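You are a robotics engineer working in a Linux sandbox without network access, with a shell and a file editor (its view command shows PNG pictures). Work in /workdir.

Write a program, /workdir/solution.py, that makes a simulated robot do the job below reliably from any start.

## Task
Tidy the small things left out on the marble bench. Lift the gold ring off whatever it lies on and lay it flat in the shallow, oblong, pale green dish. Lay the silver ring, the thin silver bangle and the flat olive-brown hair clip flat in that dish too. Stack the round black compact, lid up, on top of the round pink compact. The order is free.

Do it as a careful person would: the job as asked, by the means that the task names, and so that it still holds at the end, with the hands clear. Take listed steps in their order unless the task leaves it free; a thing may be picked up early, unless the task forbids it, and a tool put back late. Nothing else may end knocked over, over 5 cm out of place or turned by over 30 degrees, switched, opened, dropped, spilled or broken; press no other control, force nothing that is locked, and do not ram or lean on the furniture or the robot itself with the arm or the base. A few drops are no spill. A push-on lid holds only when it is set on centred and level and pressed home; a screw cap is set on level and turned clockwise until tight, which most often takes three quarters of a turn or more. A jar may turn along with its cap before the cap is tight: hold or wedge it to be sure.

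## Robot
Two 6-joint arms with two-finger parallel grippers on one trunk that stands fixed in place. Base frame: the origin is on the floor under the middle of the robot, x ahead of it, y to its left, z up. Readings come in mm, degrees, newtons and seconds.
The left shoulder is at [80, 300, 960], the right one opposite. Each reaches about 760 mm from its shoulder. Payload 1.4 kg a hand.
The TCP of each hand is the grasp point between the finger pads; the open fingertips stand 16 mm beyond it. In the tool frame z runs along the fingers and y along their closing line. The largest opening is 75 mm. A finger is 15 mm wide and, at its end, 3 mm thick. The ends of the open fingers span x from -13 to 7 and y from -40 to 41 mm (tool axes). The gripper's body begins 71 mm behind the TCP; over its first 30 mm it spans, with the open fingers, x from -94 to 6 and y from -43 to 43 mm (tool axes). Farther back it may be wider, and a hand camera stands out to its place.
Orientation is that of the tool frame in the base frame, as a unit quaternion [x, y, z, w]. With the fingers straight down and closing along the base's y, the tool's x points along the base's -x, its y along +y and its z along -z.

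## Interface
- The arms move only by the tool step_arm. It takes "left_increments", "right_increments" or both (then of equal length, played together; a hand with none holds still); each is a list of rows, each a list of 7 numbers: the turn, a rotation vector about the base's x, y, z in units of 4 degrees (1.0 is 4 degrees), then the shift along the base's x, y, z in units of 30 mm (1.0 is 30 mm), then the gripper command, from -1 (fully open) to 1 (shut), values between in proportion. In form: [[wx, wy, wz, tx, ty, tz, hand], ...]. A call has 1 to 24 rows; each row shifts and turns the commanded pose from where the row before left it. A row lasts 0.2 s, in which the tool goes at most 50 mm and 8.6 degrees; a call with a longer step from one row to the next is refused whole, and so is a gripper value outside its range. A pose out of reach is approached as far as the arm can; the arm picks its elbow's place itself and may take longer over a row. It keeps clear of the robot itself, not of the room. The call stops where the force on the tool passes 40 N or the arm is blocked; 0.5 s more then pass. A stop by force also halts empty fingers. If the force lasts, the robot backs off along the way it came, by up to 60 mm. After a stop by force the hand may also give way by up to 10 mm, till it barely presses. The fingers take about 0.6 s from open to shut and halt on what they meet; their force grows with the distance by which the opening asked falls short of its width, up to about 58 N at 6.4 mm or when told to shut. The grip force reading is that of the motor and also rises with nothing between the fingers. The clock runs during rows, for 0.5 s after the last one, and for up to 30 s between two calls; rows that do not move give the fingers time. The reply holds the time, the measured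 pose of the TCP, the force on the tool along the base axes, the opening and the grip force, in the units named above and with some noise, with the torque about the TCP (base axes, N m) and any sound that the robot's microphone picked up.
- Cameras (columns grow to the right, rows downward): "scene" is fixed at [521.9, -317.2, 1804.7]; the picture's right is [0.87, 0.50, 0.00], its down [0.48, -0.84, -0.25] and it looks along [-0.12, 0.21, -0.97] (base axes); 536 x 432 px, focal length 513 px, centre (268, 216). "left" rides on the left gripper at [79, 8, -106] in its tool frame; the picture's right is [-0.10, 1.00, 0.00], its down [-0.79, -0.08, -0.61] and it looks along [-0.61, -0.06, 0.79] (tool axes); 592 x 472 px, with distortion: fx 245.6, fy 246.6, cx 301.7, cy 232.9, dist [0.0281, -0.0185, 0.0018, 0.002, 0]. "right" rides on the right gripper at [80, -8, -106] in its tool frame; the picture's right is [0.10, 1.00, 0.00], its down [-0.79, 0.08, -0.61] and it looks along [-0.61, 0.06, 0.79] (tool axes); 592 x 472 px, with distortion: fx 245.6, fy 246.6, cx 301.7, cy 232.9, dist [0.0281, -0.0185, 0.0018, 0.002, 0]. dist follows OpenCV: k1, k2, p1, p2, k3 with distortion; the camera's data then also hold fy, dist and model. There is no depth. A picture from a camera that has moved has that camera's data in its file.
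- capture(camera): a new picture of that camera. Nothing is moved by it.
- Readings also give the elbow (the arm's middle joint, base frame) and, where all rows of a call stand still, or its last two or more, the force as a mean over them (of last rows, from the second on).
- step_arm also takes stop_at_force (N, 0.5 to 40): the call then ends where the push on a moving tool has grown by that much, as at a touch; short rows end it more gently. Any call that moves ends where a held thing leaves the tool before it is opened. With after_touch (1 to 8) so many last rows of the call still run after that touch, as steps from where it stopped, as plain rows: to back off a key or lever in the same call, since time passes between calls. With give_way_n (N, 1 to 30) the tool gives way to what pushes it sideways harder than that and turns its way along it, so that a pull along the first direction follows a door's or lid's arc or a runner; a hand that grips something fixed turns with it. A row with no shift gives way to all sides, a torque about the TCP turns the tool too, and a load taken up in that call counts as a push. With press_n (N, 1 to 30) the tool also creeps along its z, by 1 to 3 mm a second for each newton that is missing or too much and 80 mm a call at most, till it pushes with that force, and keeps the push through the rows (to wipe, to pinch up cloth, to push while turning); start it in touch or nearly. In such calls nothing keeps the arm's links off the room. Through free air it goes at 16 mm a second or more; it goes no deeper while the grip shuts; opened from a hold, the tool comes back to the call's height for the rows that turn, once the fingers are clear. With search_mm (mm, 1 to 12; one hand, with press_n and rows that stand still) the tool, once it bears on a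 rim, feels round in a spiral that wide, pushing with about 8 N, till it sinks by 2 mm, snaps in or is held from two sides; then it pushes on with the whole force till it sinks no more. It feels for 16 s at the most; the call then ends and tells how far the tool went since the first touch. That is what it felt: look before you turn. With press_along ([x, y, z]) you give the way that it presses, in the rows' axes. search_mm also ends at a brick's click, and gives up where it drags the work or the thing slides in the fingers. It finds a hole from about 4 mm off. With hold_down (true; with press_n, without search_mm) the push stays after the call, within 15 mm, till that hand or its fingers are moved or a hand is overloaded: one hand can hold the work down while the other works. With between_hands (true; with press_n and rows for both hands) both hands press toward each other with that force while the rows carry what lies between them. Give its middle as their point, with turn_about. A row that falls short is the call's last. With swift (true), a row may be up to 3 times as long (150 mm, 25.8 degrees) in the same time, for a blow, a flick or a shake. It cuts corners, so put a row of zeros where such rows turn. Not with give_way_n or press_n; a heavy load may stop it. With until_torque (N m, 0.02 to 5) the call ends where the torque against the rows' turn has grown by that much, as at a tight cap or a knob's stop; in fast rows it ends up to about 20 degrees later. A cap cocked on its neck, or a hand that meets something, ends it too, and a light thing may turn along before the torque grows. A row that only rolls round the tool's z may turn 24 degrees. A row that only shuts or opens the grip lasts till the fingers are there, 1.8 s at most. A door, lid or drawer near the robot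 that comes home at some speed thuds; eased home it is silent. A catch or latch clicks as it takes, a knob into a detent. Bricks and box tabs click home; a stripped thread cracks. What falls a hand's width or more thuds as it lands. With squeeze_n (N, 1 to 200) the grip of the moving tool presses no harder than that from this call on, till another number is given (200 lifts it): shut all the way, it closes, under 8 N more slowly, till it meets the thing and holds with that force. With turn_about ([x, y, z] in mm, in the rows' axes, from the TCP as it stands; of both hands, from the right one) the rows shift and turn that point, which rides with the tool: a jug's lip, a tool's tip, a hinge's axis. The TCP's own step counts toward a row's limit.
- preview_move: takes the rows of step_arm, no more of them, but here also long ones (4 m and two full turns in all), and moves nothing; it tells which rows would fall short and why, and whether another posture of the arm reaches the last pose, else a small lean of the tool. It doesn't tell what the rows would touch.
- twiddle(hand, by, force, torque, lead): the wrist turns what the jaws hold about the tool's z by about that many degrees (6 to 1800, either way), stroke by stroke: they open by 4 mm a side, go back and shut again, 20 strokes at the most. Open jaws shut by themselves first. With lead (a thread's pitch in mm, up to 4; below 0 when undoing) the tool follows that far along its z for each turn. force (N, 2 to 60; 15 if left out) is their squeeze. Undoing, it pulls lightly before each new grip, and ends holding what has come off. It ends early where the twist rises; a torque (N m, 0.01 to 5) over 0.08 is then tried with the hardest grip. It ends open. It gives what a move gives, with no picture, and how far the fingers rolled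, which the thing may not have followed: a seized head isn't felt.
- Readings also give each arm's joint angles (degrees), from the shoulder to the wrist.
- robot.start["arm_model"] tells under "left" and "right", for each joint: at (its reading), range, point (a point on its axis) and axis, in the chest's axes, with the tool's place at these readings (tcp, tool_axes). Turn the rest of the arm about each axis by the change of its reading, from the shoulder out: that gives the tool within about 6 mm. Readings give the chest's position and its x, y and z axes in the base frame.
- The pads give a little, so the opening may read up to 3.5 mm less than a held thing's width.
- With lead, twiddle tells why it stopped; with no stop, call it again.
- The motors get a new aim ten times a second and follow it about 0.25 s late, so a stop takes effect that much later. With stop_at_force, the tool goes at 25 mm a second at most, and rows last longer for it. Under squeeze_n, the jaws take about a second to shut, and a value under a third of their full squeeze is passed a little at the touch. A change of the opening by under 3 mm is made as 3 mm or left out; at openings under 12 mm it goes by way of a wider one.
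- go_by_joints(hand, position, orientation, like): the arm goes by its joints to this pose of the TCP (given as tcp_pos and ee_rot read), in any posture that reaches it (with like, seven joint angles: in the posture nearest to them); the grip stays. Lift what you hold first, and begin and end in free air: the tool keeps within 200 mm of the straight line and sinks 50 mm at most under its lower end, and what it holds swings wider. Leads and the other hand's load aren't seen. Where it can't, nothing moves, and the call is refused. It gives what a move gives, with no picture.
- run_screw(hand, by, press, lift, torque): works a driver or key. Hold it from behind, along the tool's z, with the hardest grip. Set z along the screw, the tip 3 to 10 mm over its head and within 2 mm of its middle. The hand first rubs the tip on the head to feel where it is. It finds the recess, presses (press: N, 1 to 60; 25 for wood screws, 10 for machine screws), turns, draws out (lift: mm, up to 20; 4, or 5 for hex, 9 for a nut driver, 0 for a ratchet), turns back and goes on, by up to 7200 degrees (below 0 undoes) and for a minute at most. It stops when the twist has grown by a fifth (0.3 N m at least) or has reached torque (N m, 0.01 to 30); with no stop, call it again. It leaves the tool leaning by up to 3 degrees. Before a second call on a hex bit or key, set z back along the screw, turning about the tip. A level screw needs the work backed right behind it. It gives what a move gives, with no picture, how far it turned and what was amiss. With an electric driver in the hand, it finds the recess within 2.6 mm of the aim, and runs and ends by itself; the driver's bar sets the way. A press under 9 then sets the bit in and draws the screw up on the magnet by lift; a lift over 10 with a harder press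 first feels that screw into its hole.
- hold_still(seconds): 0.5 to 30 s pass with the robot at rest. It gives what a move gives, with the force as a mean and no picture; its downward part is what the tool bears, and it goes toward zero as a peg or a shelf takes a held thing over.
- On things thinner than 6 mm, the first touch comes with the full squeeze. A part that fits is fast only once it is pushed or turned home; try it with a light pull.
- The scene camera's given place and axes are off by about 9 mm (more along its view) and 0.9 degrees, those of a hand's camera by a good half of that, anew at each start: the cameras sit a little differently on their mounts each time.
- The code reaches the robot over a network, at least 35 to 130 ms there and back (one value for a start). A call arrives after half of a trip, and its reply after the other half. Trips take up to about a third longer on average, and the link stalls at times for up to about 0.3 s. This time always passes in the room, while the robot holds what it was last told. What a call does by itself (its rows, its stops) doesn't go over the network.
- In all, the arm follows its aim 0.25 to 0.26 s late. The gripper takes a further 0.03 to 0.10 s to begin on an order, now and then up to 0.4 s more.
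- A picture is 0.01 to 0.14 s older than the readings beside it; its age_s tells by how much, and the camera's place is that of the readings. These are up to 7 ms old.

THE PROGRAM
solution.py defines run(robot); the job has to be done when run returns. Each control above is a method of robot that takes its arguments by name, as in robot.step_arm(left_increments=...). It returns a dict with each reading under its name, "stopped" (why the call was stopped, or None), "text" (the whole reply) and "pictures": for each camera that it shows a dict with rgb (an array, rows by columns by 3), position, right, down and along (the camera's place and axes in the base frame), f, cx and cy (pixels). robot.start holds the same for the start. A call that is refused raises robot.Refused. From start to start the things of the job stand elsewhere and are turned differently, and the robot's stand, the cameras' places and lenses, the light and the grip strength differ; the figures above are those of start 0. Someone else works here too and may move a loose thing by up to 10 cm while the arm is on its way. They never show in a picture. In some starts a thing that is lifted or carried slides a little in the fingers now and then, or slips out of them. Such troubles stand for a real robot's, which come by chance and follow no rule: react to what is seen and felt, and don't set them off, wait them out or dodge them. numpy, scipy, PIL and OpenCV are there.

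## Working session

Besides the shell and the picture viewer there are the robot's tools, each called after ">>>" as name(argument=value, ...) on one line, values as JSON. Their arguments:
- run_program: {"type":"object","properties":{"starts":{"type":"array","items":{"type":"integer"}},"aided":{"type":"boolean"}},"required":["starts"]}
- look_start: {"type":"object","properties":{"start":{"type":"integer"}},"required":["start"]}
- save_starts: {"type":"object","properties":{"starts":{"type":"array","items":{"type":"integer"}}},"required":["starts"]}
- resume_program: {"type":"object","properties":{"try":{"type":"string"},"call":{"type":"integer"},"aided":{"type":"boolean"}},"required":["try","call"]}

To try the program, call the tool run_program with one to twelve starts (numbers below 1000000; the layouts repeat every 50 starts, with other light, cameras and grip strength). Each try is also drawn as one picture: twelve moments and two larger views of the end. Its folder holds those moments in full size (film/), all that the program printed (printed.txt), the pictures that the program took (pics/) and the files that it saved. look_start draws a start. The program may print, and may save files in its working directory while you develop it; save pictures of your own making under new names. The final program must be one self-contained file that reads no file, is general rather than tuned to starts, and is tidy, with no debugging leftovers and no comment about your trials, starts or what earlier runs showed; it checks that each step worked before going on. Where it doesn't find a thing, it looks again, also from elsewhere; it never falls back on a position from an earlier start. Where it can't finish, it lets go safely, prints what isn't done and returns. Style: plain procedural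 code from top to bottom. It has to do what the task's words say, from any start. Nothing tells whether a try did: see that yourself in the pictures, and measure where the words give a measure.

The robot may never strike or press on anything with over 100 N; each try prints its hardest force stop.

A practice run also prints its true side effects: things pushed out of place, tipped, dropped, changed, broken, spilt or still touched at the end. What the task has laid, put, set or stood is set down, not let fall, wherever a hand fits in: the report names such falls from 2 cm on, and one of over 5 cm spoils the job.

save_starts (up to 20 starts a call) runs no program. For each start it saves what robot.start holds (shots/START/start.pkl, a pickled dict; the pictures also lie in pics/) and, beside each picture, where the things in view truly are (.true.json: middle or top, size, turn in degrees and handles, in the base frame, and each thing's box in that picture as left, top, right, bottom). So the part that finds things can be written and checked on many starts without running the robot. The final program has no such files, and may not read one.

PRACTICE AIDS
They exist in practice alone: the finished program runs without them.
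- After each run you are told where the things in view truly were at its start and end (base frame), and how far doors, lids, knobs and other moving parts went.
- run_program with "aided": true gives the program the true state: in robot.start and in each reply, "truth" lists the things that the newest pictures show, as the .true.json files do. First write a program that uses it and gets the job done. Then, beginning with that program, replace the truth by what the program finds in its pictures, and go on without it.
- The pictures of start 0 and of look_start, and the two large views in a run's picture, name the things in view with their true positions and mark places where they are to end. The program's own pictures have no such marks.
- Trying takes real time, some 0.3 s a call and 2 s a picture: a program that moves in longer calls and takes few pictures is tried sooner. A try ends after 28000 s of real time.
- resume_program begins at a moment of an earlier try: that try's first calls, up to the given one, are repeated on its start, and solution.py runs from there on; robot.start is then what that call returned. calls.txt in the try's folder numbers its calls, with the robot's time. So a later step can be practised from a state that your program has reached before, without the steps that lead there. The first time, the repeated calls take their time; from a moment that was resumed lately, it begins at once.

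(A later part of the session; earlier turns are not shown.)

```bash
cd /workdir; sed -n 1,470p dev/core.py
```

```text
"""Tidy the marble bench: the rings, the bangle and the hair clip go into the green dish,
and the black compact goes onto the pink one.

The scene camera gives a map of the bench top. Each hand picture is matched to the marble's
veins on that map, which tells where the hand really is. All places are in the map's frame.
Lengths are in mm and angles in radians, unless a name or a comment says otherwise.
"""
from types import SimpleNamespace

import cv2
import numpy as np
from scipy.spatial.transform import Rotation

BENCH = 850.0           # height of the bench top
CELL = 1.5              # size of a map cell
FULL_OPENING = 75.0
CARRY = 36.0            # height over the bench at which things are carried
DISH_FLOOR = 4.0        # height of the dish's floor
DISH_ROOM = (65.0, 40.0)    # half sizes of the flat part of that floor
UP = np.array([0.0, 0.0, 1.0])
SIDES = {"left": 1, "right": -1}
JOBS = ("bangle", "clip", "silver", "gold", "black")

# half: half length and width; corner: corner radius; tall: height (at each end, for the clip);
# dome: how far the side bulges; wall: wall thickness of a hollow thing;
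# mix: weights of lightness, redness and yellowness that make the thing stand out, by contrast.
THINGS = {
    "dish": dict(label="green dish", half=(75, 50), corner=10, tall=(16, 16), dome=1.0, wall=5,
                 mix=(0, -1, 0), contrast=0.08),
    "pink": dict(label="pink compact", half=(35, 35), corner=35, tall=(18, 18), dome=0.7,
                 mix=(0, 1, 0), contrast=0.2),
    "black": dict(label="black compact", half=(35, 35), corner=35, tall=(18, 18), dome=0.7,
                  mix=(-1, 0, 0), contrast=0.5, squeeze=22),
    "clip": dict(label="hair clip", half=(30, 6.2), corner=3, tall=(3.5, 11.5), dome=0.5,
                 mix=(-0.35, 0, 1), contrast=0.22, squeeze=18),
    "bangle": dict(label="bangle", half=(33, 33), corner=33, tall=(9, 9), dome=1.6, wall=2.2,
                   mix=(-1, 0, 0), contrast=0.12, squeeze=14),
    "gold": dict(label="gold ring", half=(11, 11), corner=11, tall=(6, 6), dome=1.5,
                 mix=(-0.6, 0, 0.8), contrast=0.18, squeeze=18),
    "silver": dict(label="silver ring", half=(11.5, 11.5), corner=11.5, tall=(7, 7), dome=2.0,
                   mix=(-1, 0, 0), contrast=0.17, squeeze=18),
}

# Sections of a finger: distance behind its tip along the tool's z, width, thickness.
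FINGER = ((0, 10, 2.5), (13, 18, 5), (27, 28, 8.5), (68, 78, 40))


# ---------------------------------------------------------------- geometry

def turn(vector):
    return Rotation.from_rotvec(vector).as_matrix()


def turn_of(matrix):
    return Rotation.from_matrix(matrix).as_rotvec()


def dot(a, b):
    return (a * b).sum(-1)


def length(vector):
    return np.linalg.norm(vector, axis=-1)


def unit(vector):
    return vector / (length(vector)[..., None] + 1e-9)


def level(angle):
    """The level unit vector with this heading."""
    return np.stack([np.cos(angle), np.sin(angle), np.zeros(np.shape(angle))], -1)


def wrapped(angle):
    return (angle + np.pi) % (2 * np.pi) - np.pi


def tool_axes(heading, lean):
    """Axes of a tool that closes along a level line and leans out along its heading."""
    side = level(heading + np.pi / 2)
    along = level(heading) * np.sin(lean) - UP * np.cos(lean)
    return np.stack([np.cross(side, along), side, along], -1)


def combinations(*values):
    return np.stack(np.meshgrid(*values, indexing="ij"), -1).reshape(-1, len(values))


def in_frame_of(pose, points):
    """Level coordinates of points along and across a pose (x, y, z, yaw)."""
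    x, y = points[..., 0] - pose[0], points[..., 1] - pose[1]
    c, s = np.cos(pose[3]), np.sin(pose[3])
    return c * x + s * y, c * y - s * x


def outside(name, pose, points):
    """How far points lie outside a thing's outline, seen from above; negative within."""
    thing = THINGS[name]
    u, v = in_frame_of(pose, points)
    u = np.abs(u) - thing["half"][0] + thing["corner"]
    v = np.abs(v) - thing["half"][1] + thing["corner"]
    return np.hypot(np.maximum(u, 0), np.maximum(v, 0)) + np.minimum(np.maximum(u, v), 0) - thing["corner"]


def gap_to(name, pose, points):
    """Level distance from points to a thing, which for a hollow one is to its wall."""
    gap = outside(name, pose, points)
    wall = THINGS[name].get("wall")
    return gap if wall is None else np.maximum(gap, -gap - wall)


def is_round(name):
    return THINGS[name]["corner"] == THINGS[name]["half"][0]


def outline(name, poses):
    """Points round a thing's foot, their outward normals and its height there, for each pose."""
    thing = THINGS[name]
    (a, b), r = thing["half"], thing["corner"]
    if is_round(name):
        normals = level(np.linspace(0, 2 * np.pi, 20 if r < 20 else 36, endpoint=False))
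        points = r * normals
    else:
        points, normals = [], []
        for quarter in range(4):
            out, on = level(quarter * np.pi / 2), level((quarter + 1) * np.pi / 2)
            far, wide = (a, b) if quarter % 2 == 0 else (b, a)
            count = max(2, round(10 * wide / a))
            for share in (2 * np.arange(count) + 1) / count - 1:
                points.append(out * far + on * share * (wide - r))
                normals.append(out)
            points.append(out * (far - r) + on * (wide - r) + unit(out + on) * r)
            normals.append(unit(out + on))
        points, normals = np.array(points), np.array(normals)
    spin = turn(poses[:, 3:] * UP).transpose(0, 2, 1)
    return poses[:, None, :3] + points @ spin, normals @ spin, np.interp(points[:, 0], (-a, a), thing["tall"])


def finger_section(back, opening, side):
    """Corners of a finger's section, in the tool's axes from the middle between the tips."""
    wide, thick = (np.interp(back, *np.array(FINGER).T[[0, k]]) for k in (1, 2))
    return [(x, side * (opening / 2 + y), -back) for x in (0, -wide) for y in (0, thick)]


# ---------------------------------------------------------------- the arms

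def describe_arm(start, hand):
    model, chest = start["arm_model"][hand], np.array(start["chest position"])
    point, roll = np.array(model["point"]) + chest, np.array(model["axis"][6])
    wrist = point[6] + roll * dot(point[5] - point[6], roll)
    tcp, axes = np.array(model["tcp"]) + chest, np.array(model["tool_axes"]).T
    read_tcp, read_axes = read_pose(start, hand)
    camera = view_of(start["pictures"][hand])
    arm = SimpleNamespace(
        name=hand, base=np.array([*point[0, :2], point[1, 2]]), offset=length(point[1, :2] - point[0, :2]),
        upper=length(point[3] - point[1]), fore=length(point[4] - point[3]), neck=length(wrist - point[4]),
        wrist=(wrist - tcp) @ axes, camera_place=(camera.place - read_tcp) @ read_axes,
        camera_axes=read_axes.T @ camera.axes, command=(read_tcp, read_axes), opening=FULL_OPENING,
        sightings=[], errors=np.zeros(len(ERROR_SIZES)), parked=False, calibrated=False)
    arm.tips = np.array([5.0, 0.0, 16.0]) - arm.camera_place
    arm.flex_limit = posture(arm, tcp, axes).flex + np.radians(model["range"][4][1] - model["at"][4])
    return arm


def read_pose(readings, hand):
    return np.array(readings[hand + "_tcp_pos"]), Rotation.from_quat(readings[hand + "_ee_rot"]).as_matrix()


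def posture(arm, tcp, axes):
    """The joints' axes and places, and the angles that limit the reach, for poses of the tool."""
    wrist, along = tcp + axes @ arm.wrist, axes[..., 2]
    out = unit((wrist - arm.base) * [1, 1, 0])
    side = np.cross(UP, out)
    neck = unit(along - side * dot(along, side)[..., None])
    shoulder, knuckle, across = arm.base + out * arm.offset, wrist - neck * arm.neck, np.cross(neck, side)
    span = length(knuckle - shoulder)
    bend = np.arccos(np.clip((span ** 2 - arm.upper ** 2 - arm.fore ** 2) / (2 * arm.upper * arm.fore), -1, 1))
    rise = (np.arctan2((knuckle - shoulder)[..., 2], dot(knuckle - shoulder, out))
            + np.arctan2(arm.fore * np.sin(bend), arm.upper + arm.fore * np.cos(bend)))
    elbow = shoulder + arm.upper * (out * np.cos(rise)[..., None] + UP * np.sin(rise)[..., None])
    return SimpleNamespace(
        joints=[(UP + 0 * out, arm.base), (side, shoulder), (side, elbow), (side, knuckle),
                (across, wrist), (along, wrist)],
        levers=[dot(wrist - shoulder, out) / 400, dot(wrist - elbow, out) / 250],
        spare=arm.upper + arm.fore - span, out=out,
        flex=rise - bend - np.arctan2(neck[..., 2], dot(neck, out)),
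        roll=np.arctan2(dot(axes[..., 1], across), -dot(axes[..., 0], across)))


def in_reach(arm, tcp, axes, spare):
    pose = posture(arm, tcp, axes)
    return (pose.spare > spare) & (pose.flex < arm.flex_limit - 0.05) & (np.abs(pose.roll) < 1.9)


# Expected sizes of what sets the true hand apart from its readings: six joint offsets, two sags,
# the camera mount's shift and turn, and the map's shift, turn and scale.
ERROR_SIZES = np.array([0.035] * 6 + [0.012] * 2 + [6.0] * 3 + [0.01] * 3 + [20.0, 20.0, 0.017, 0.013])


def error_effects(arm, tcp, axes):
    """The shift and turn of the hand camera for a unit of each of those errors."""
    camera, pose = tcp + axes @ arm.camera_place, posture(arm, tcp, axes)
    none, from_middle = 0 * camera, camera - [500, 0, BENCH]
    effects = [(np.cross(axis, camera - point), axis) for axis, point in pose.joints]
    effects += [tuple(part * lever[..., None] for part in effects[k + 1]) for k, lever in enumerate(pose.levers)]
    effects += [(axes[..., k], none) for k in range(3)] + [(none, axes[..., k]) for k in range(3)]
    effects += [(none + [1, 0, 0], none), (none + [0, 1, 0], none),
                (np.cross(UP, from_middle), none + UP), (from_middle, none)]
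    return np.stack([np.concatenate(effect, -1) for effect in effects], -1)


def spread(shift, degrees):
    return np.diag([shift ** 2] * 3 + [np.radians(degrees) ** 2] * 3)


def fit_errors(arm, tcp, axes):
    """Fit the arm's errors to its sightings, trusting those near this pose most; give the covariance."""
    normal, weighted = np.diag(ERROR_SIZES ** -2.0), np.zeros(len(ERROR_SIZES))
    for seen in arm.sightings:
        away = length(seen.tcp - tcp) / 100 + length(turn_of(seen.axes @ axes.T)) / 0.5
        weight = seen.effects.T @ np.linalg.inv(seen.covariance + spread(0.3 + away, 0.1 + 0.2 * away))
        normal, weighted = normal + weight @ seen.effects, weighted + weight @ seen.error
    covariance = np.linalg.inv(normal)
    arm.errors = covariance @ weighted
    return covariance


def as_true(arm, tcp, axes):
    """Where the middle between the fingertips really is, and the true axes, at these readings."""
    error = error_effects(arm, tcp, axes) @ arm.errors
    true_axes = turn(error[..., 3:]) @ axes
    return tcp + axes @ arm.camera_place + error[..., :3] + true_axes @ arm.tips * (1 + arm.errors[-1]), true_axes


def as_read(arm, tips, true_axes):
    """The readings at which the fingertips really have this pose."""
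    tcp, axes = tips - true_axes @ (arm.camera_place + arm.tips), true_axes
    for _ in range(3):
        got, got_axes = as_true(arm, tcp, axes)
        tcp, axes = tcp + tips - got, true_axes @ np.swapaxes(got_axes, -1, -2) @ axes
    return tcp, axes


# ---------------------------------------------------------------- pictures

def blur(image, sigma):
    return cv2.GaussianBlur(image, (0, 0), sigma, borderType=cv2.BORDER_REPLICATE)


def disc(radius):
    return cv2.getStructuringElement(cv2.MORPH_ELLIPSE, (2 * radius + 1, 2 * radius + 1))


def view_of(picture):
    """A picture as lightness, redness and yellowness (all logarithmic), with its camera."""
    u, _, v = np.linalg.svd(np.array([picture["right"], picture["down"], picture["along"]], float).T)
    rgb = np.asarray(picture["rgb"], np.float32)
    red, green, blue = cv2.split(np.log(blur(rgb, 0.6) + 4))
    return SimpleNamespace(
        grey=rgb.mean(2), tones=np.dstack([(red + green + blue) / 3, red - green, (red + green) / 2 - blue]),
        free=np.ones(rgb.shape[:2], np.float32), place=np.array(picture["position"], float), axes=u @ v,
        focal=np.array([picture["f"], picture.get("fy", picture["f"])], float),
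        centre=np.array([picture["cx"], picture["cy"]]) - 0.5,
        lens=np.array(picture.get("dist", np.zeros(5)), float), close=False)


def pixels_of(view, local):
    """Pixels of points that are given in the camera's own axes."""
    depth = np.maximum(local[..., 2], 1e-3)
    x, y = np.clip(local[..., 0] / depth, -2, 2), np.clip(local[..., 1] / depth, -2, 2)
    k1, k2, p1, p2 = view.lens[:4]
    r2 = np.minimum(x * x + y * y, 3)
    gain = 1 + r2 * (k1 + r2 * k2)
    pixels = np.stack([x * gain + 2 * p1 * x * y + p2 * (r2 + 2 * x * x),
                       y * gain + 2 * p2 * x * y + p1 * (r2 + 2 * y * y)], -1) * view.focal + view.centre
    return np.where(local[..., 2:] > 1, pixels, -1000.0)


def project(view, points):
    return pixels_of(view, (points - view.place) @ view.axes)


def sample(image, pixels):
    """The image's values at any array of pixels; zero outside it."""
    count = pixels.size // 2
    rows = np.zeros((count // 512 + 1, 512, 2), np.float32)
    rows.reshape(-1, 2)[:count] = pixels.reshape(-1, 2)
    values = cv2.remap(image, rows, None, cv2.INTER_LINEAR)
    return values.reshape(-1, *image.shape[2:])[:count].reshape(*pixels.shape[:-1], *image.shape[2:])


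def balance(view, points):
    """Make the view's tones relative to the marble, which most of these points lie on."""
    pixels = project(view, points)
    tones = sample(view.tones, pixels)[sample(view.free, pixels) > 0.99]
    tones = tones[np.hypot(tones[:, 1] - 0.03, tones[:, 2] - 0.07) < 0.22]
    if len(tones) < 30:
        tones = view.tones[view.free > 0][::23]
    view.tones = view.tones - np.median(tones[tones[:, 0] > np.percentile(tones[:, 0], 80) - 0.3], 0)


def colours(tones):
    light, red, yellow = np.moveaxis(tones, -1, 0)
    return dict(
        marble=(np.abs(red) < 0.08) & (yellow > -0.09) & (yellow < 0.17) & (light > -0.65),
        dish=(red < -0.08) & (red > -0.4) & (yellow < 0.03) & (light > -1.15),
        pink=(red > 0.2) & (yellow < 0.2) & (light > -0.75),
        black=(light < -0.5) & (red > -0.12) & (red < 0.3) & (yellow < 0.1),
        clip=(yellow > 0.15) & (red > -0.12) & (red < 0.24) & (light < 0.05),
        gold=(yellow > 0.1) & (red > -0.2),
        silver=(red < 0.12) & (red > -0.33) & (yellow < 0.12) & (yellow > -0.2) & (light > -1.5))


def mask_gripper(view, arm, opening):
    hidden = np.zeros(view.grey.shape, np.uint8)
    for side in (-1, 1):
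        for near, far in zip(FINGER, FINGER[1:]):
            corners = finger_section(near[0], opening, side) + finger_section(far[0], opening, side)
            pixels = pixels_of(view, (arm.tips + corners) @ arm.camera_axes)
            cv2.fillConvexPoly(hidden, cv2.convexHull(pixels.round().astype(np.int32)), 1)
    hidden[int(pixels[:, 1].min() + 0.4 * np.ptp(pixels[:, 1])):] = 1
    view.free = 1 - cv2.dilate(hidden, disc(3 if arm.calibrated else 20)).astype(np.float32)


def measure_fingertips(arm, views, opening):
    """The vector from the camera to the middle between the open fingertips, or None.
    The brightest of several pictures is taken at each pixel, so the fingers stand out."""
    view = views[0]
    grey = np.max([blur(v.grey, 0.6) / np.percentile(v.grey[:260], 75) for v in views], 0)
    matrix = np.array([[view.focal[0], 0, view.centre[0]], [0, view.focal[1], view.centre[1]], [0, 0, 1]])
    rows, targets = [], []
    for side in (-1, 1):
        offset = np.array([0, side * (opening / 2 + 1), 0])
        left, top = (pixels_of(view, (arm.tips + offset) @ arm.camera_axes) - [50, 55]).astype(int)
        box = cv2.resize(grey[top:top + 120, left:left + 100], None, fx=4, fy=4, interpolation=cv2.INTER_CUBIC)
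        dark = box < (np.percentile(box, 4) + np.median(box[:160])) / 2
        _, labels = cv2.connectedComponents(cv2.morphologyEx(dark.astype(np.uint8), cv2.MORPH_OPEN, disc(3)))
        finger = labels == 1 + np.bincount(labels[-1], minlength=2)[1:].argmax()
        ys, xs = np.nonzero(finger)
        if len(ys) < 500 or ys.min() < 20:
            return None
        x, y = int(xs[ys < ys.min() + 6].mean()), ys.min()
        around = box[y - 16:y + 50, max(x - 24, 0):x + 24]
        edge = (np.percentile(around, 8) + np.median(around[:10])) / 2
        ys, xs = np.nonzero((cv2.dilate(finger.astype(np.uint8), disc(5)) > 0) & (box < edge))
        y = np.sort(ys)[8]
        tip = np.array([left, top]) + (np.array([xs[ys < y + 10].mean(), y]) + 0.5) / 4 - 0.5
        ray = arm.camera_axes @ unit(np.append(cv2.undistortPoints(tip[None, None], matrix, view.lens), 1))
        rows.append(np.eye(3) - np.outer(ray, ray))
        targets.append(-rows[-1] @ offset)
    rows, targets = np.vstack(rows), np.concatenate(targets)
    tips = np.linalg.lstsq(rows, targets, rcond=None)[0]
    return tips if length(rows @ tips - targets) < 1.3 and length(tips - arm.tips) < 25 else None


# ---------------------------------------------------------------- the map, and matching to it

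def make_map(view):
    """The scene picture laid onto the bench top, with the bare marble and the bench's front edge."""
    xs, ys = np.arange(220, 950, CELL), np.arange(-620, 620, CELL)
    points = combinations(xs, ys, [BENCH]).reshape(len(xs), len(ys), 3)
    balance(view, points[(points[..., 0] > 480) & (np.abs(points[..., 1]) < 400)][::5])
    pixels = project(view, points)
    shown = cv2.erode((sample(view.free, pixels) > 0.99).astype(np.uint8), disc(2)) > 0
    tones = sample(view.tones, pixels)
    smooth = blur(tones, 1.2)
    marble = (shown & colours(smooth)["marble"] & (smooth[..., 0] > -0.45)).astype(np.uint8)
    _, labels, sizes, _ = cv2.connectedComponentsWithStats(cv2.morphologyEx(marble, cv2.MORPH_OPEN, disc(4)))
    marble = labels == 1 + sizes[1:, 4].argmax()
    first = marble.argmax(0)
    columns = np.nonzero((first > 6) & shown[np.maximum(first - 6, 0), np.arange(len(ys))])[0]
    edge = [0.0, np.median(xs[first[columns]])]
    for band in (20, 8, 4):
        near = columns[np.abs(xs[first[columns]] - np.polyval(edge, ys[columns])) < band]
        edge = np.polyfit(ys[near], xs[first[near]], 1)
    inward = points[..., 0] - np.polyval(edge, points[..., 1])
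    return SimpleNamespace(
        points=points, light=tones[..., 0].copy(), edge=edge, occupied=shown & ~marble & (inward > 8),
        bare=cv2.erode((marble & (inward > 0)).astype(np.uint8), disc(3)).astype(np.float32))


def from_edge(chart, points):
    return points[..., 0] - np.polyval(chart.edge, points[..., 1])


def map_window(chart, view, stride):
    """The part of the map that a hand camera sees well."""
    reach = np.clip(2.2 * (view.place[2] - BENCH) + 50, 170, 360)
    middle = view.place[:2] + unit(view.axes[:2, 2]) * reach * 0.45 - chart.points[0, 0, :2]
    low = np.clip((middle - reach) / CELL, 0, np.array(chart.bare.shape) - 30).astype(int)
    high = np.maximum((middle + reach) / CELL, low + 30).astype(int)
    part = slice(low[0], high[0], stride), slice(low[1], high[1], stride)
    return chart.points[part], blur(chart.light, 0.45 * stride - 0.35)[part], chart.bare[part]


def veins(light, mask, fine, coarse):
    """Band-passed lightness within a mask."""
    sharp, broad = (blur(light * mask, sigma) / (blur(mask, sigma) + 1e-4) for sigma in (fine, coarse))
    return np.clip(sharp - broad, -0.1, 0.1) * mask


def laid_on_map(view, place, axes, points):
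    """A hand picture's lightness, its bare marble and the length of its pixels, at map points."""
    offsets = points - place
    pixels = pixels_of(view, offsets @ axes)
    coarseness = dot(offsets, offsets) / max(place[2] - BENCH, 10) / view.focal[0]
    return sample(view.light, pixels), (sample(view.bare, pixels) > 0.99).astype(np.float32), coarseness


def rough_matches(chart, view):
    """The likeliest camera poses, from a coarse search round the view's own pose."""
    points, light, bare = map_window(chart, view, 3)
    size, margin = 3 * CELL, 13
    pattern = cv2.copyMakeBorder(veins(light, bare, 3.5 / size, 14 / size), *[margin] * 4, cv2.BORDER_CONSTANT)
    ray = unit(view.axes[:, 2] * [1, 1, 0]) * 0.9 - UP
    aim = view.place + ray * (view.place[2] - BENCH)
    angles, matches = np.radians([-6, -3, 0, 3, 6]), []
    for *spin, higher in combinations(angles, angles, angles, [-14, 0, 14]):
        turned = turn(spin) @ ray
        place, axes = aim + turned * (view.place[2] + higher - BENCH) / turned[2], turn(spin) @ view.axes
        seen, mask, coarseness = laid_on_map(view, place, axes, points)
        mask = mask * (coarseness < 7)
        seen = veins(seen, mask, 3.5 / size, 14 / size)
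        energy = (cv2.matchTemplate(pattern ** 2, mask, cv2.TM_CCORR) + 0.02) * ((seen ** 2).sum() + 0.02)
        fit = cv2.matchTemplate(pattern, seen, cv2.TM_CCORR) / np.sqrt(energy)
        shift = (np.array(np.unravel_index(fit.argmax(), fit.shape)) - margin) * size
        matches.append((fit.max(), place + [*shift, 0], axes))
    return [match[1:] for match in sorted(matches, key=lambda match: -match[0])[:3]]


def fine_match(chart, view, place, axes, prior):
    """Move the camera till its picture's veins lie on the map's: correlation, pose and information."""
    for stride, fine, coarse in ((3, 5.0, 20), (2, 3.0, 12), (1, 1.7, 8)):
        points, light, bare = map_window(chart, view, stride)
        size = stride * CELL
        for _ in range(6):
            seen, mask, coarseness = laid_on_map(view, place, axes, points)
            mask = mask * bare * (coarseness < 5 * fine)
            inner = cv2.erode(mask, disc(1)) > 0
            if inner.sum() * size ** 2 < 1500:
                return 0.0, place, axes, None
            weight = 1 / (1 + (coarseness[inner] / (1.5 * fine)) ** 2)
            a, b = veins(seen, mask, 1.15 * fine / size, coarse / size), veins(light, mask, fine / size, coarse / size)
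            a, b = (v / np.float32(np.sqrt(np.average(v[inner] ** 2, weights=weight)) + 1e-6) for v in (a, b))
            gx, gy = (slope[inner] for slope in np.gradient((a + b) / 2, size))
            offsets = points[inner] - place
            normal = np.stack([gx, gy, -(gx * offsets[:, 0] + gy * offsets[:, 1]) / offsets[:, 2]], 1)
            slopes = np.hstack([normal, np.cross(offsets, normal)])
            misfit = (blur((a - b) ** 2 * mask, 2 * fine / size) / (blur(mask, 2 * fine / size) + 1e-4))[inner]
            noise = np.median(misfit) + 1e-3
            trust = weight / (1 + misfit / (3 * noise)) ** 2 * size ** 2 / (8 * np.pi * fine ** 2 * noise)
            information = slopes.T * trust @ slopes
            moved = np.concatenate([place - view.place, turn_of(axes @ view.axes.T)])
            step = 1.3 * np.linalg.solve(information + prior, slopes.T * trust @ (a - b)[inner] - prior @ moved)
            place, axes = place + step[:3], turn(step[3:]) @ axes
            if length(step[:3]) + 100 * length(step[3:]) < 0.06 * fine:
                break
    return np.average((a * b)[inner], weights=weight), place, axes, information


def look(world, arm):
    """Take a hand picture and match it to the map, which also sharpens the fit of the arm's errors."""
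    view = view_of(world.robot.capture(camera=arm.name)["pictures"][arm.name])
    view.close = True
    read_place, read_axes = view.place, view.axes
    axes = read_axes @ arm.camera_axes.T
    tcp = read_place - axes @ arm.camera_place
    effects = error_effects(arm, tcp, axes)
    doubt = effects @ fit_errors(arm, tcp, axes) @ effects.T + spread(1.5, 0.4)
```

```bash
cd /workdir; sed -n 470,830p dev/core.py
```

```text
    doubt = effects @ fit_errors(arm, tcp, axes) @ effects.T + spread(1.5, 0.4)
    expected = effects @ arm.errors
    view.place, view.axes = read_place + expected[:3], turn(expected[3:]) @ read_axes
    mask_gripper(view, arm, world.read[arm.name + "_gripper_width"])
    points, _, bare = map_window(world.chart, view, 3)
    balance(view, points[bare > 0])
    view.light = blur(view.tones[..., 0], 0.7)
    marble = colours(np.dstack([view.light, blur(view.tones[..., 1:], 1.5)]))["marble"].astype(np.uint8)
    view.bare = cv2.erode(cv2.morphologyEx(marble, cv2.MORPH_CLOSE, disc(1)), disc(4)) * view.free

    def match(starts):
        return max((fine_match(world.chart, view, *start, np.linalg.inv(doubt)) for start in starts),
                   key=lambda result: result[0])

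    fit, place, true_axes, information = match([(view.place, view.axes)]) if arm.sightings else (0, 0, 0, 0)
    if fit < 0.55 and view.place[2] > BENCH + 110:
        fit, place, true_axes, information = match(rough_matches(world.chart, view))
    if fit >= 0.55:
        error = np.concatenate([place - read_place, turn_of(true_axes @ read_axes.T)])
        if (error - expected) @ np.linalg.solve(doubt, error - expected) < 30:
            covariance = np.linalg.inv(information + np.linalg.inv(spread(50, 10)))
            arm.sightings.append(SimpleNamespace(tcp=tcp, axes=axes, effects=effects, error=error,
                                                 covariance=covariance))
            fit_errors(arm, tcp, axes)
            error = effects @ arm.errors
            view.place, view.axes = read_place + error[:3], turn(error[3:]) @ read_axes
    return view


# ---------------------------------------------------------------- finding things

def support(world, name, points):
    """Height of what a thing with its middle at these points would lie on."""
    height = np.full(points.shape[:-1], BENCH)
    for under, top, margin in (("dish", DISH_FLOOR, -5), ("pink", 18, 0), ("black", 18, 0)):
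        if under in world.at and name in JOBS and name != under and (under != "black" or is_ring(name)):
            pose = world.at[under]
            height = np.where(outside(under, pose, points) < margin, np.maximum(height, pose[2] + top), height)
    return height


def is_ring(name):
    return name in ("gold", "silver")


def silhouette(view, name, poses):
    """The points of a thing that make its outline in a view, with their normals and heights."""
    foot, normals, tall = outline(name, poses)
    dome, to_camera = THINGS[name]["dome"], view.place - foot
    outward, upward = dome * to_camera[..., 2], -tall / 2 * dot(normals, to_camera)
    size = np.hypot(outward, upward) + 1e-9
    rim = foot + normals * (dome * (outward / size - 1))[..., None] + UP * (tall / 2 * (1 + upward / size))[..., None]
    return rim, normals, foot, tall


def edge_scores(view, name, poses, gap, softness=1.0):
    """How well a thing's outline fits the picture at each pose, from -1 to 1."""
    thing, scores = THINGS[name], []
    image = view.tones @ np.float32(thing["mix"])

    def step(inner, outer):
        return np.tanh((sample(image, inner) - sample(image, outer)) / (thing["contrast"] * softness))

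    for part in np.array_split(poses, 1 + len(poses) // 4000):
        rim, normals, foot, tall = silhouette(view, name, part)
        pixels = project(view, rim)
        along = project(view, rim + np.cross(UP, normals)) - pixels
        inward = unit(along[..., ::-1] * [1, -1]) * gap
        score = step(pixels + inward, pixels - inward)
        if name == "bangle":
            near_side = dot(normals, view.place - foot) > 0
            hole = project(view, foot - normals * thing["wall"] + UP * (tall * near_side)[..., None])
            thin, middle = length(hole - pixels)[..., None] < 2 * gap, (hole + pixels) / 2
            outer = step(np.where(thin, middle, pixels + inward), pixels - inward)
            inner = step(np.where(thin, middle, hole - inward), hole + inward)
            score = 0.6 * np.minimum(outer, inner) + 0.2 * (outer + inner)
        elif is_ring(name) and view.close:
            mouth = project(view, foot - normals * 2.3 + UP * tall[:, None])
            score = (score + step(mouth + inward, mouth - inward)) / 2 if name == "silver" else score
        shown = sample(view.free, pixels - 2 * inward) * sample(view.free, pixels + inward) > 0.99
        scores.append((score * shown).sum(1) / np.maximum(shown.sum(1), 0.6 * shown.shape[1]))
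    return np.concatenate(scores)


def refine(view, name, pose, reach):
    """The best-fitting pose within reach of this one, and its score."""
    for step in (reach / 4, reach / 12, reach / 36):
        shifts = np.arange(-4, 5) * step
        turns = [0] if is_round(name) else shifts[::2] / THINGS[name]["half"][0]
        poses = pose + combinations(shifts, shifts, [0], turns)
        pose = poses[edge_scores(view, name, poses, 1.6 if step > 1 else 1.2, 2.5).argmax()]
    return pose, edge_scores(view, name, pose[None], 1.8)[0]


def likeness(world, view, name, pose):
    """From 0 to 1: the thing's colour lies within this outline, and a surface to lie on around it."""
    rim, normals, foot, tall = (part[0] if part.ndim == 3 else part for part in silhouette(view, name, pose[None]))

    def share(points, kinds):
        pixels = project(view, points)
        shown = sample(view.free, pixels) > 0.99
        found = colours(sample(view.tones, pixels[shown]))
        return np.any([found[kind] for kind in kinds], 0).mean() if shown.sum() > 3 else 1.0

    around = rim + normals * 6
    for other, there in world.at.items():
        if other in JOBS and other != name:
            around = around[gap_to(other, there, around) > 5]
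    surfaces = {"marble", "dish", "pink"} - {name}
    top, middle = foot + UP * tall[:, None] * 0.8, pose[:3] + UP * tall.mean() * 0.7
    if name == "gold":
        on_pink = share(around, ["pink"]) > 0.6
        body = 1.0 if on_pink else 1.6 * share(top - normals * 1.5, ["gold"])
    elif name in ("silver", "bangle"):
        body = share(top - normals * 1.5, ["silver"] if name == "silver" else ["silver", "pink"])
    else:
        body = share(np.vstack([middle + (top - middle) * part for part in (0.55, 0.75)]), [name])
        body *= 1.4 if name == "dish" else 1
    return np.clip((body - 0.3) / 0.5, 0, 1) * np.clip((share(around, surfaces) - 0.3) / 0.45, 0, 1)


def find(world, view, name, near=None, reach=12.0):
    """The pose of a thing in a view, near a given pose or anywhere on the bench, or None."""
    thing, step = THINGS[name], 2.0 if name in JOBS[:4] else 3.0
    if near is None:
        spots = combinations(np.arange(250, 830, step), np.arange(-600, 600, step), [BENCH])
        from_arm = np.hypot(spots[:, 0] - 60, np.abs(spots[:, 1]) - 300)
        spots = spots[(from_edge(world.chart, spots) > 2) & (from_arm < 740)]
        turns = np.radians(np.arange(0, 180, 9))
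    else:
        shifts = np.arange(-reach, reach + 0.1, step)
        spots = near[:3] + combinations(shifts, shifts, [0])
        turns = near[3] + np.radians(np.arange(-18, 19, 6))
    spots[:, 2] = support(world, name, spots)
    pixels = project(view, spots + UP * np.mean(thing["tall"]) * 0.7)
    if near is None:
        likely = sample(view.free, pixels) > 0.5
        if name in ("dish", "pink", "black", "clip"):
            own = colours(view.tones)[name].astype(np.float32)
            likely &= sample(blur(own, 1 if name == "clip" else 7), pixels) > (0.3 if name == "dish" else 0.6)
        elif is_ring(name):
            image = view.tones @ np.float32(thing["mix"])
            likely &= sample(blur(image, 3) - blur(image, 12), pixels) > 0.025
        spots = spots[likely]
    if is_ring(name):
        for other in {"gold", "silver", "clip"} & set(world.at) - {name}:
            spots = spots[outside(other, world.at[other], spots) > 2]
    if not len(spots):
        return None
    poses = np.vstack([np.c_[spots, np.full(len(spots), yaw)] for yaw in ([0.0] if is_round(name) else turns)])
    gap = max(1.5, 0.6 * step * view.focal[0] / length(spots.mean(0) - view.place))
    scores = edge_scores(view, name, poses, gap)
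    best, best_score = None, 0.3 if name == "bangle" else 0.45
    for _ in range(3 if near is not None else 40 if is_ring(name) else 8):
        if scores.max() < 0.5 * best_score:
            break
        pose = poses[scores.argmax()]
        scores[length(poses[:, :2] - pose[:2]) < max(thing["half"][1], 10)] = -1
        if likeness(world, view, name, pose) < 0.2:
            continue
        for flip in (0, np.pi) if name == "clip" else (0,):
            fitted, score = refine(view, name, pose + [0, 0, 0, flip], 4.0)
            score *= likeness(world, view, name, fitted)
            doubted = any(name == other and length(fitted[:2] - spot) < 8 for other, spot in world.mistaken)
            if score > best_score and not (doubted and not view.close):
                best, best_score = fitted, score
    return best


def spot(world, view, name, reach=12.0):
    """Look for a thing near where it was last seen, and note where it is. True if it is there."""
    pose = find(world, view, name, world.at[name], reach)
    if pose is not None:
        world.at[name] = pose
    return pose is not None


def is_stacked(world):
    return {"black", "pink"} <= set(world.at) and length(world.at["black"][:2] - world.at["pink"][:2]) < 25


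def survey(world):
    """With both arms out of the way, map the bench and find all things in the scene picture."""
    for arm in world.arms.values():
        park(world, arm)
    view = view_of(world.robot.capture(camera="scene")["pictures"]["scene"])
    world.chart = make_map(view)
    covered = is_stacked(world) and spot(world, view, "black", 4.0)
    missing = [name for name in THINGS if not (covered and name in ("pink", "black"))]
    for name in [name for name in missing if name in world.at]:
        if spot(world, view, name, 8.0):
            missing.remove(name)
        else:
            del world.at[name]
    for name in missing:
        pose = find(world, view, name)
        if pose is not None:
            world.at[name] = pose
    clutter = world.chart.occupied.copy()
    for name, pose in world.at.items():
        clutter &= outside(name, pose, world.chart.points) > 14
    clutter = cv2.morphologyEx(clutter.astype(np.uint8), cv2.MORPH_OPEN, disc(4))
    world.chart.room = cv2.distanceTransform(1 - clutter, cv2.DIST_L2, 5) * np.float32(CELL)


# ---------------------------------------------------------------- moving

def drive(world, arm, tcp, axes, step=25.0, **options):
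    """Take the commanded pose there in a straight line. False if the move was cut short."""
    pose = posture(arm, tcp, axes)
    tcp = tcp - pose.out * 1.1 * max(0.0, 2.5 - pose.spare)
    shift, spin = tcp - arm.command[0], np.degrees(turn_of(axes @ arm.command[1].T))
    count = int(max(1, np.ceil(length(shift) / step), np.ceil(length(spin) / 6)))
    row = [float(value) for value in (*spin / count / 4, *shift / count / 30, 1 - 2 * arm.opening / FULL_OPENING)]
    arm.parked = False
    for done in range(0, count, 24):
        reply = world.robot.step_arm(**{arm.name + "_increments": [row] * min(24, count - done)}, **options)
        world.read.update(reply)
        if reply["stopped"] or "out of reach" in reply["text"]:
            arm.command = read_pose(world.read, arm.name)
            return False
    arm.command = tcp, axes
    return True


def set_opening(world, arm, opening, **options):
    arm.opening = float(np.clip(opening, 0, FULL_OPENING))
    drive(world, arm, *arm.command, **options)


def tips_now(world, arm):
    return as_true(arm, *read_pose(world.read, arm.name))[0]


def go(world, arm, tips, axes, step=25.0):
    """Move the fingertips there, allowing for the friction that keeps the arm short in height."""
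    fit_errors(arm, *as_read(arm, tips, axes))
    tcp, read_axes = as_read(arm, tips, axes)
    rise = tips[2] - tips_now(world, arm)[2]
    return drive(world, arm, tcp + UP * np.interp(rise, (-25, 0, 25), (-4, -1, 7)), read_axes, step)


def steer(world, arm, tips, axes):
    """Shift the command by what the fingertips still lack of this place. Gives what then remains."""
    tcp, read_axes = as_read(arm, tips, axes)
    lead = arm.command[0] + tips - tips_now(world, arm) - tcp
    drive(world, arm, tcp + np.clip(lead, [-9, -9, -16], [9, 9, 16]), read_axes, 8.0)
    return tips - tips_now(world, arm)


def line_up(world, arm, tips, axes, tolerance):
    """Steer till the fingertips are within a tolerance along the closing line, and near otherwise."""
    miss = tips - tips_now(world, arm)
    for _ in range(6):
        if abs(dot(miss, axes[:, 1])) < tolerance and length(miss[:2]) < 3.5 and -4 < miss[2] < 3:
            break
        miss = steer(world, arm, tips, axes)
    return abs(dot(miss, axes[:, 1]))


def touch_down(world, arm, tips, axes):
    """Lower the hand till it rests lightly, near the height of tips. Gives by how much it stays above."""
    height, pressed = tips_now(world, arm)[2], 0.0
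    for _ in range(6):
        drive(world, arm, arm.command[0] - UP * 4, arm.command[1])
        sunk = height - tips_now(world, arm)[2]
        height, pressed = height - sunk, max(0.0, pressed + 4 - sunk) if sunk < 3 else 0.0
        if pressed > (4.5 if height < tips[2] + 2.5 else 11):
            break
    drive(world, arm, arm.command[0] + UP * (pressed + 1), arm.command[1])
    return height - tips[2]


def rise(world, arm, height, step=12.0):
    """Lift the fingertips straight up to a height over the bench."""
    tips, axes = as_true(arm, *read_pose(world.read, arm.name))
    if tips[2] > BENCH + height - 3:
        return True
    return go(world, arm, np.array([*tips[:2], BENCH + height]), axes, step)


def park(world, arm):
    """Swing the arm out to its side, where it hides nothing from the scene camera."""
    if not arm.parked:
        rise(world, arm, 90, 20.0)
        heading = SIDES[arm.name] * 1.0
        arm.opening = FULL_OPENING
        tcp = np.array([*(arm.base + 230 * level(heading))[:2], BENCH + 150])
        arm.parked = drive(world, arm, tcp, tool_axes(heading, 0.35), 35.0)


def hover(world, arm, tips, heading, lean, up, step=25.0):
    """Go to a height above a place, standing back from it the more the higher that is."""
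    for other in world.arms.values():
        if other is not arm:
            park(world, other)
    back = unit((tips - arm.base) * [1, 1, 0]) * 0.35 * max(0.0, up - 24)
    return go(world, arm, tips + UP * up - back, tool_axes(heading, lean), step)


def heading_to(arm, points):
    return np.arctan2(points[..., 1] - arm.base[1], points[..., 0] - arm.base[0])


def look_at(world, arm, point, up):
    """Take a hand picture of a place on the bench from a height."""
    point = np.array([*point[:2], BENCH])
    if not arm.parked:
        rise(world, arm, 70)
    lean = np.interp(length((point - arm.base)[:2]), (500, 640), (0.35, 0.7))
    hover(world, arm, point, heading_to(arm, point), lean, up, 35.0)
    return look(world, arm)


def calibrate(world, arm):
    """Look at the bench from a few places, to learn where the fingertips and the camera really are."""
    views = []
    for inward, y in ((130, 270), (100, 90), (170, 180), (80, 330), (190, 40)):
        y = y * SIDES[arm.name]
        views.append(look_at(world, arm, [np.polyval(world.chart.edge, y) + inward, y], 130))
        if len(arm.sightings) >= 2:
            tips = measure_fingertips(arm, views, world.read[arm.name + "_gripper_width"])
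            if tips is not None:
                arm.tips, arm.calibrated = tips, True
                return


# ---------------------------------------------------------------- planning

def ahead_of_tips(lean):
    """How far ahead of the fingertips' lowest corner a thing's middle is best gripped."""
    return np.interp(lean, (0, 0.8), (4.5, 1.0))


def clearance(world, name, points, with_clutter=True):
    """For each set of points, the least distance to the bench's things other than the named one."""
    gap = np.full(points.shape[:-1], 99.0)
    if with_clutter:
        cells = ((points[..., :2] - world.chart.points[0, 0, :2]) / CELL)[..., ::-1]
        room = sample(world.chart.room, np.clip(cells, 0, np.array(world.chart.room.shape[::-1]) - 1))
        gap = np.maximum(room, (points[..., 2] - BENCH - 30) / 12).astype(float)
    for other, pose in world.at.items():
        if other != name:
            above = points[..., 2] - pose[2] - max(THINGS[other]["tall"])
            beside = gap_to(other, pose, points)
            carries = (other in ("pink", "black")) & (points[..., 2].min(-1, keepdims=True) > pose[2] + 17)
            gap = np.minimum(gap, np.where(carries & (above < 12), 99, np.maximum(beside, above)))
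    return gap.min(-1)


def crowding(gap, wanted=6.0):
    return 1.5 * np.maximum(0, wanted - gap) + 6 * np.maximum(0, 2 - gap)


def stance_costs(world, arm, name, middles, headings, lean, opening):
    """The cost of having the fingers round a thing at each of these places and headings."""
    tips = middles - level(headings) * ahead_of_tips(lean)
    axes = tool_axes(headings, lean)
    tcp, read_axes = as_read(arm, tips + UP * 30, axes)
    good = in_reach(arm, tcp, read_axes, 5.0)
    costs = np.full(len(tips), np.inf)
```

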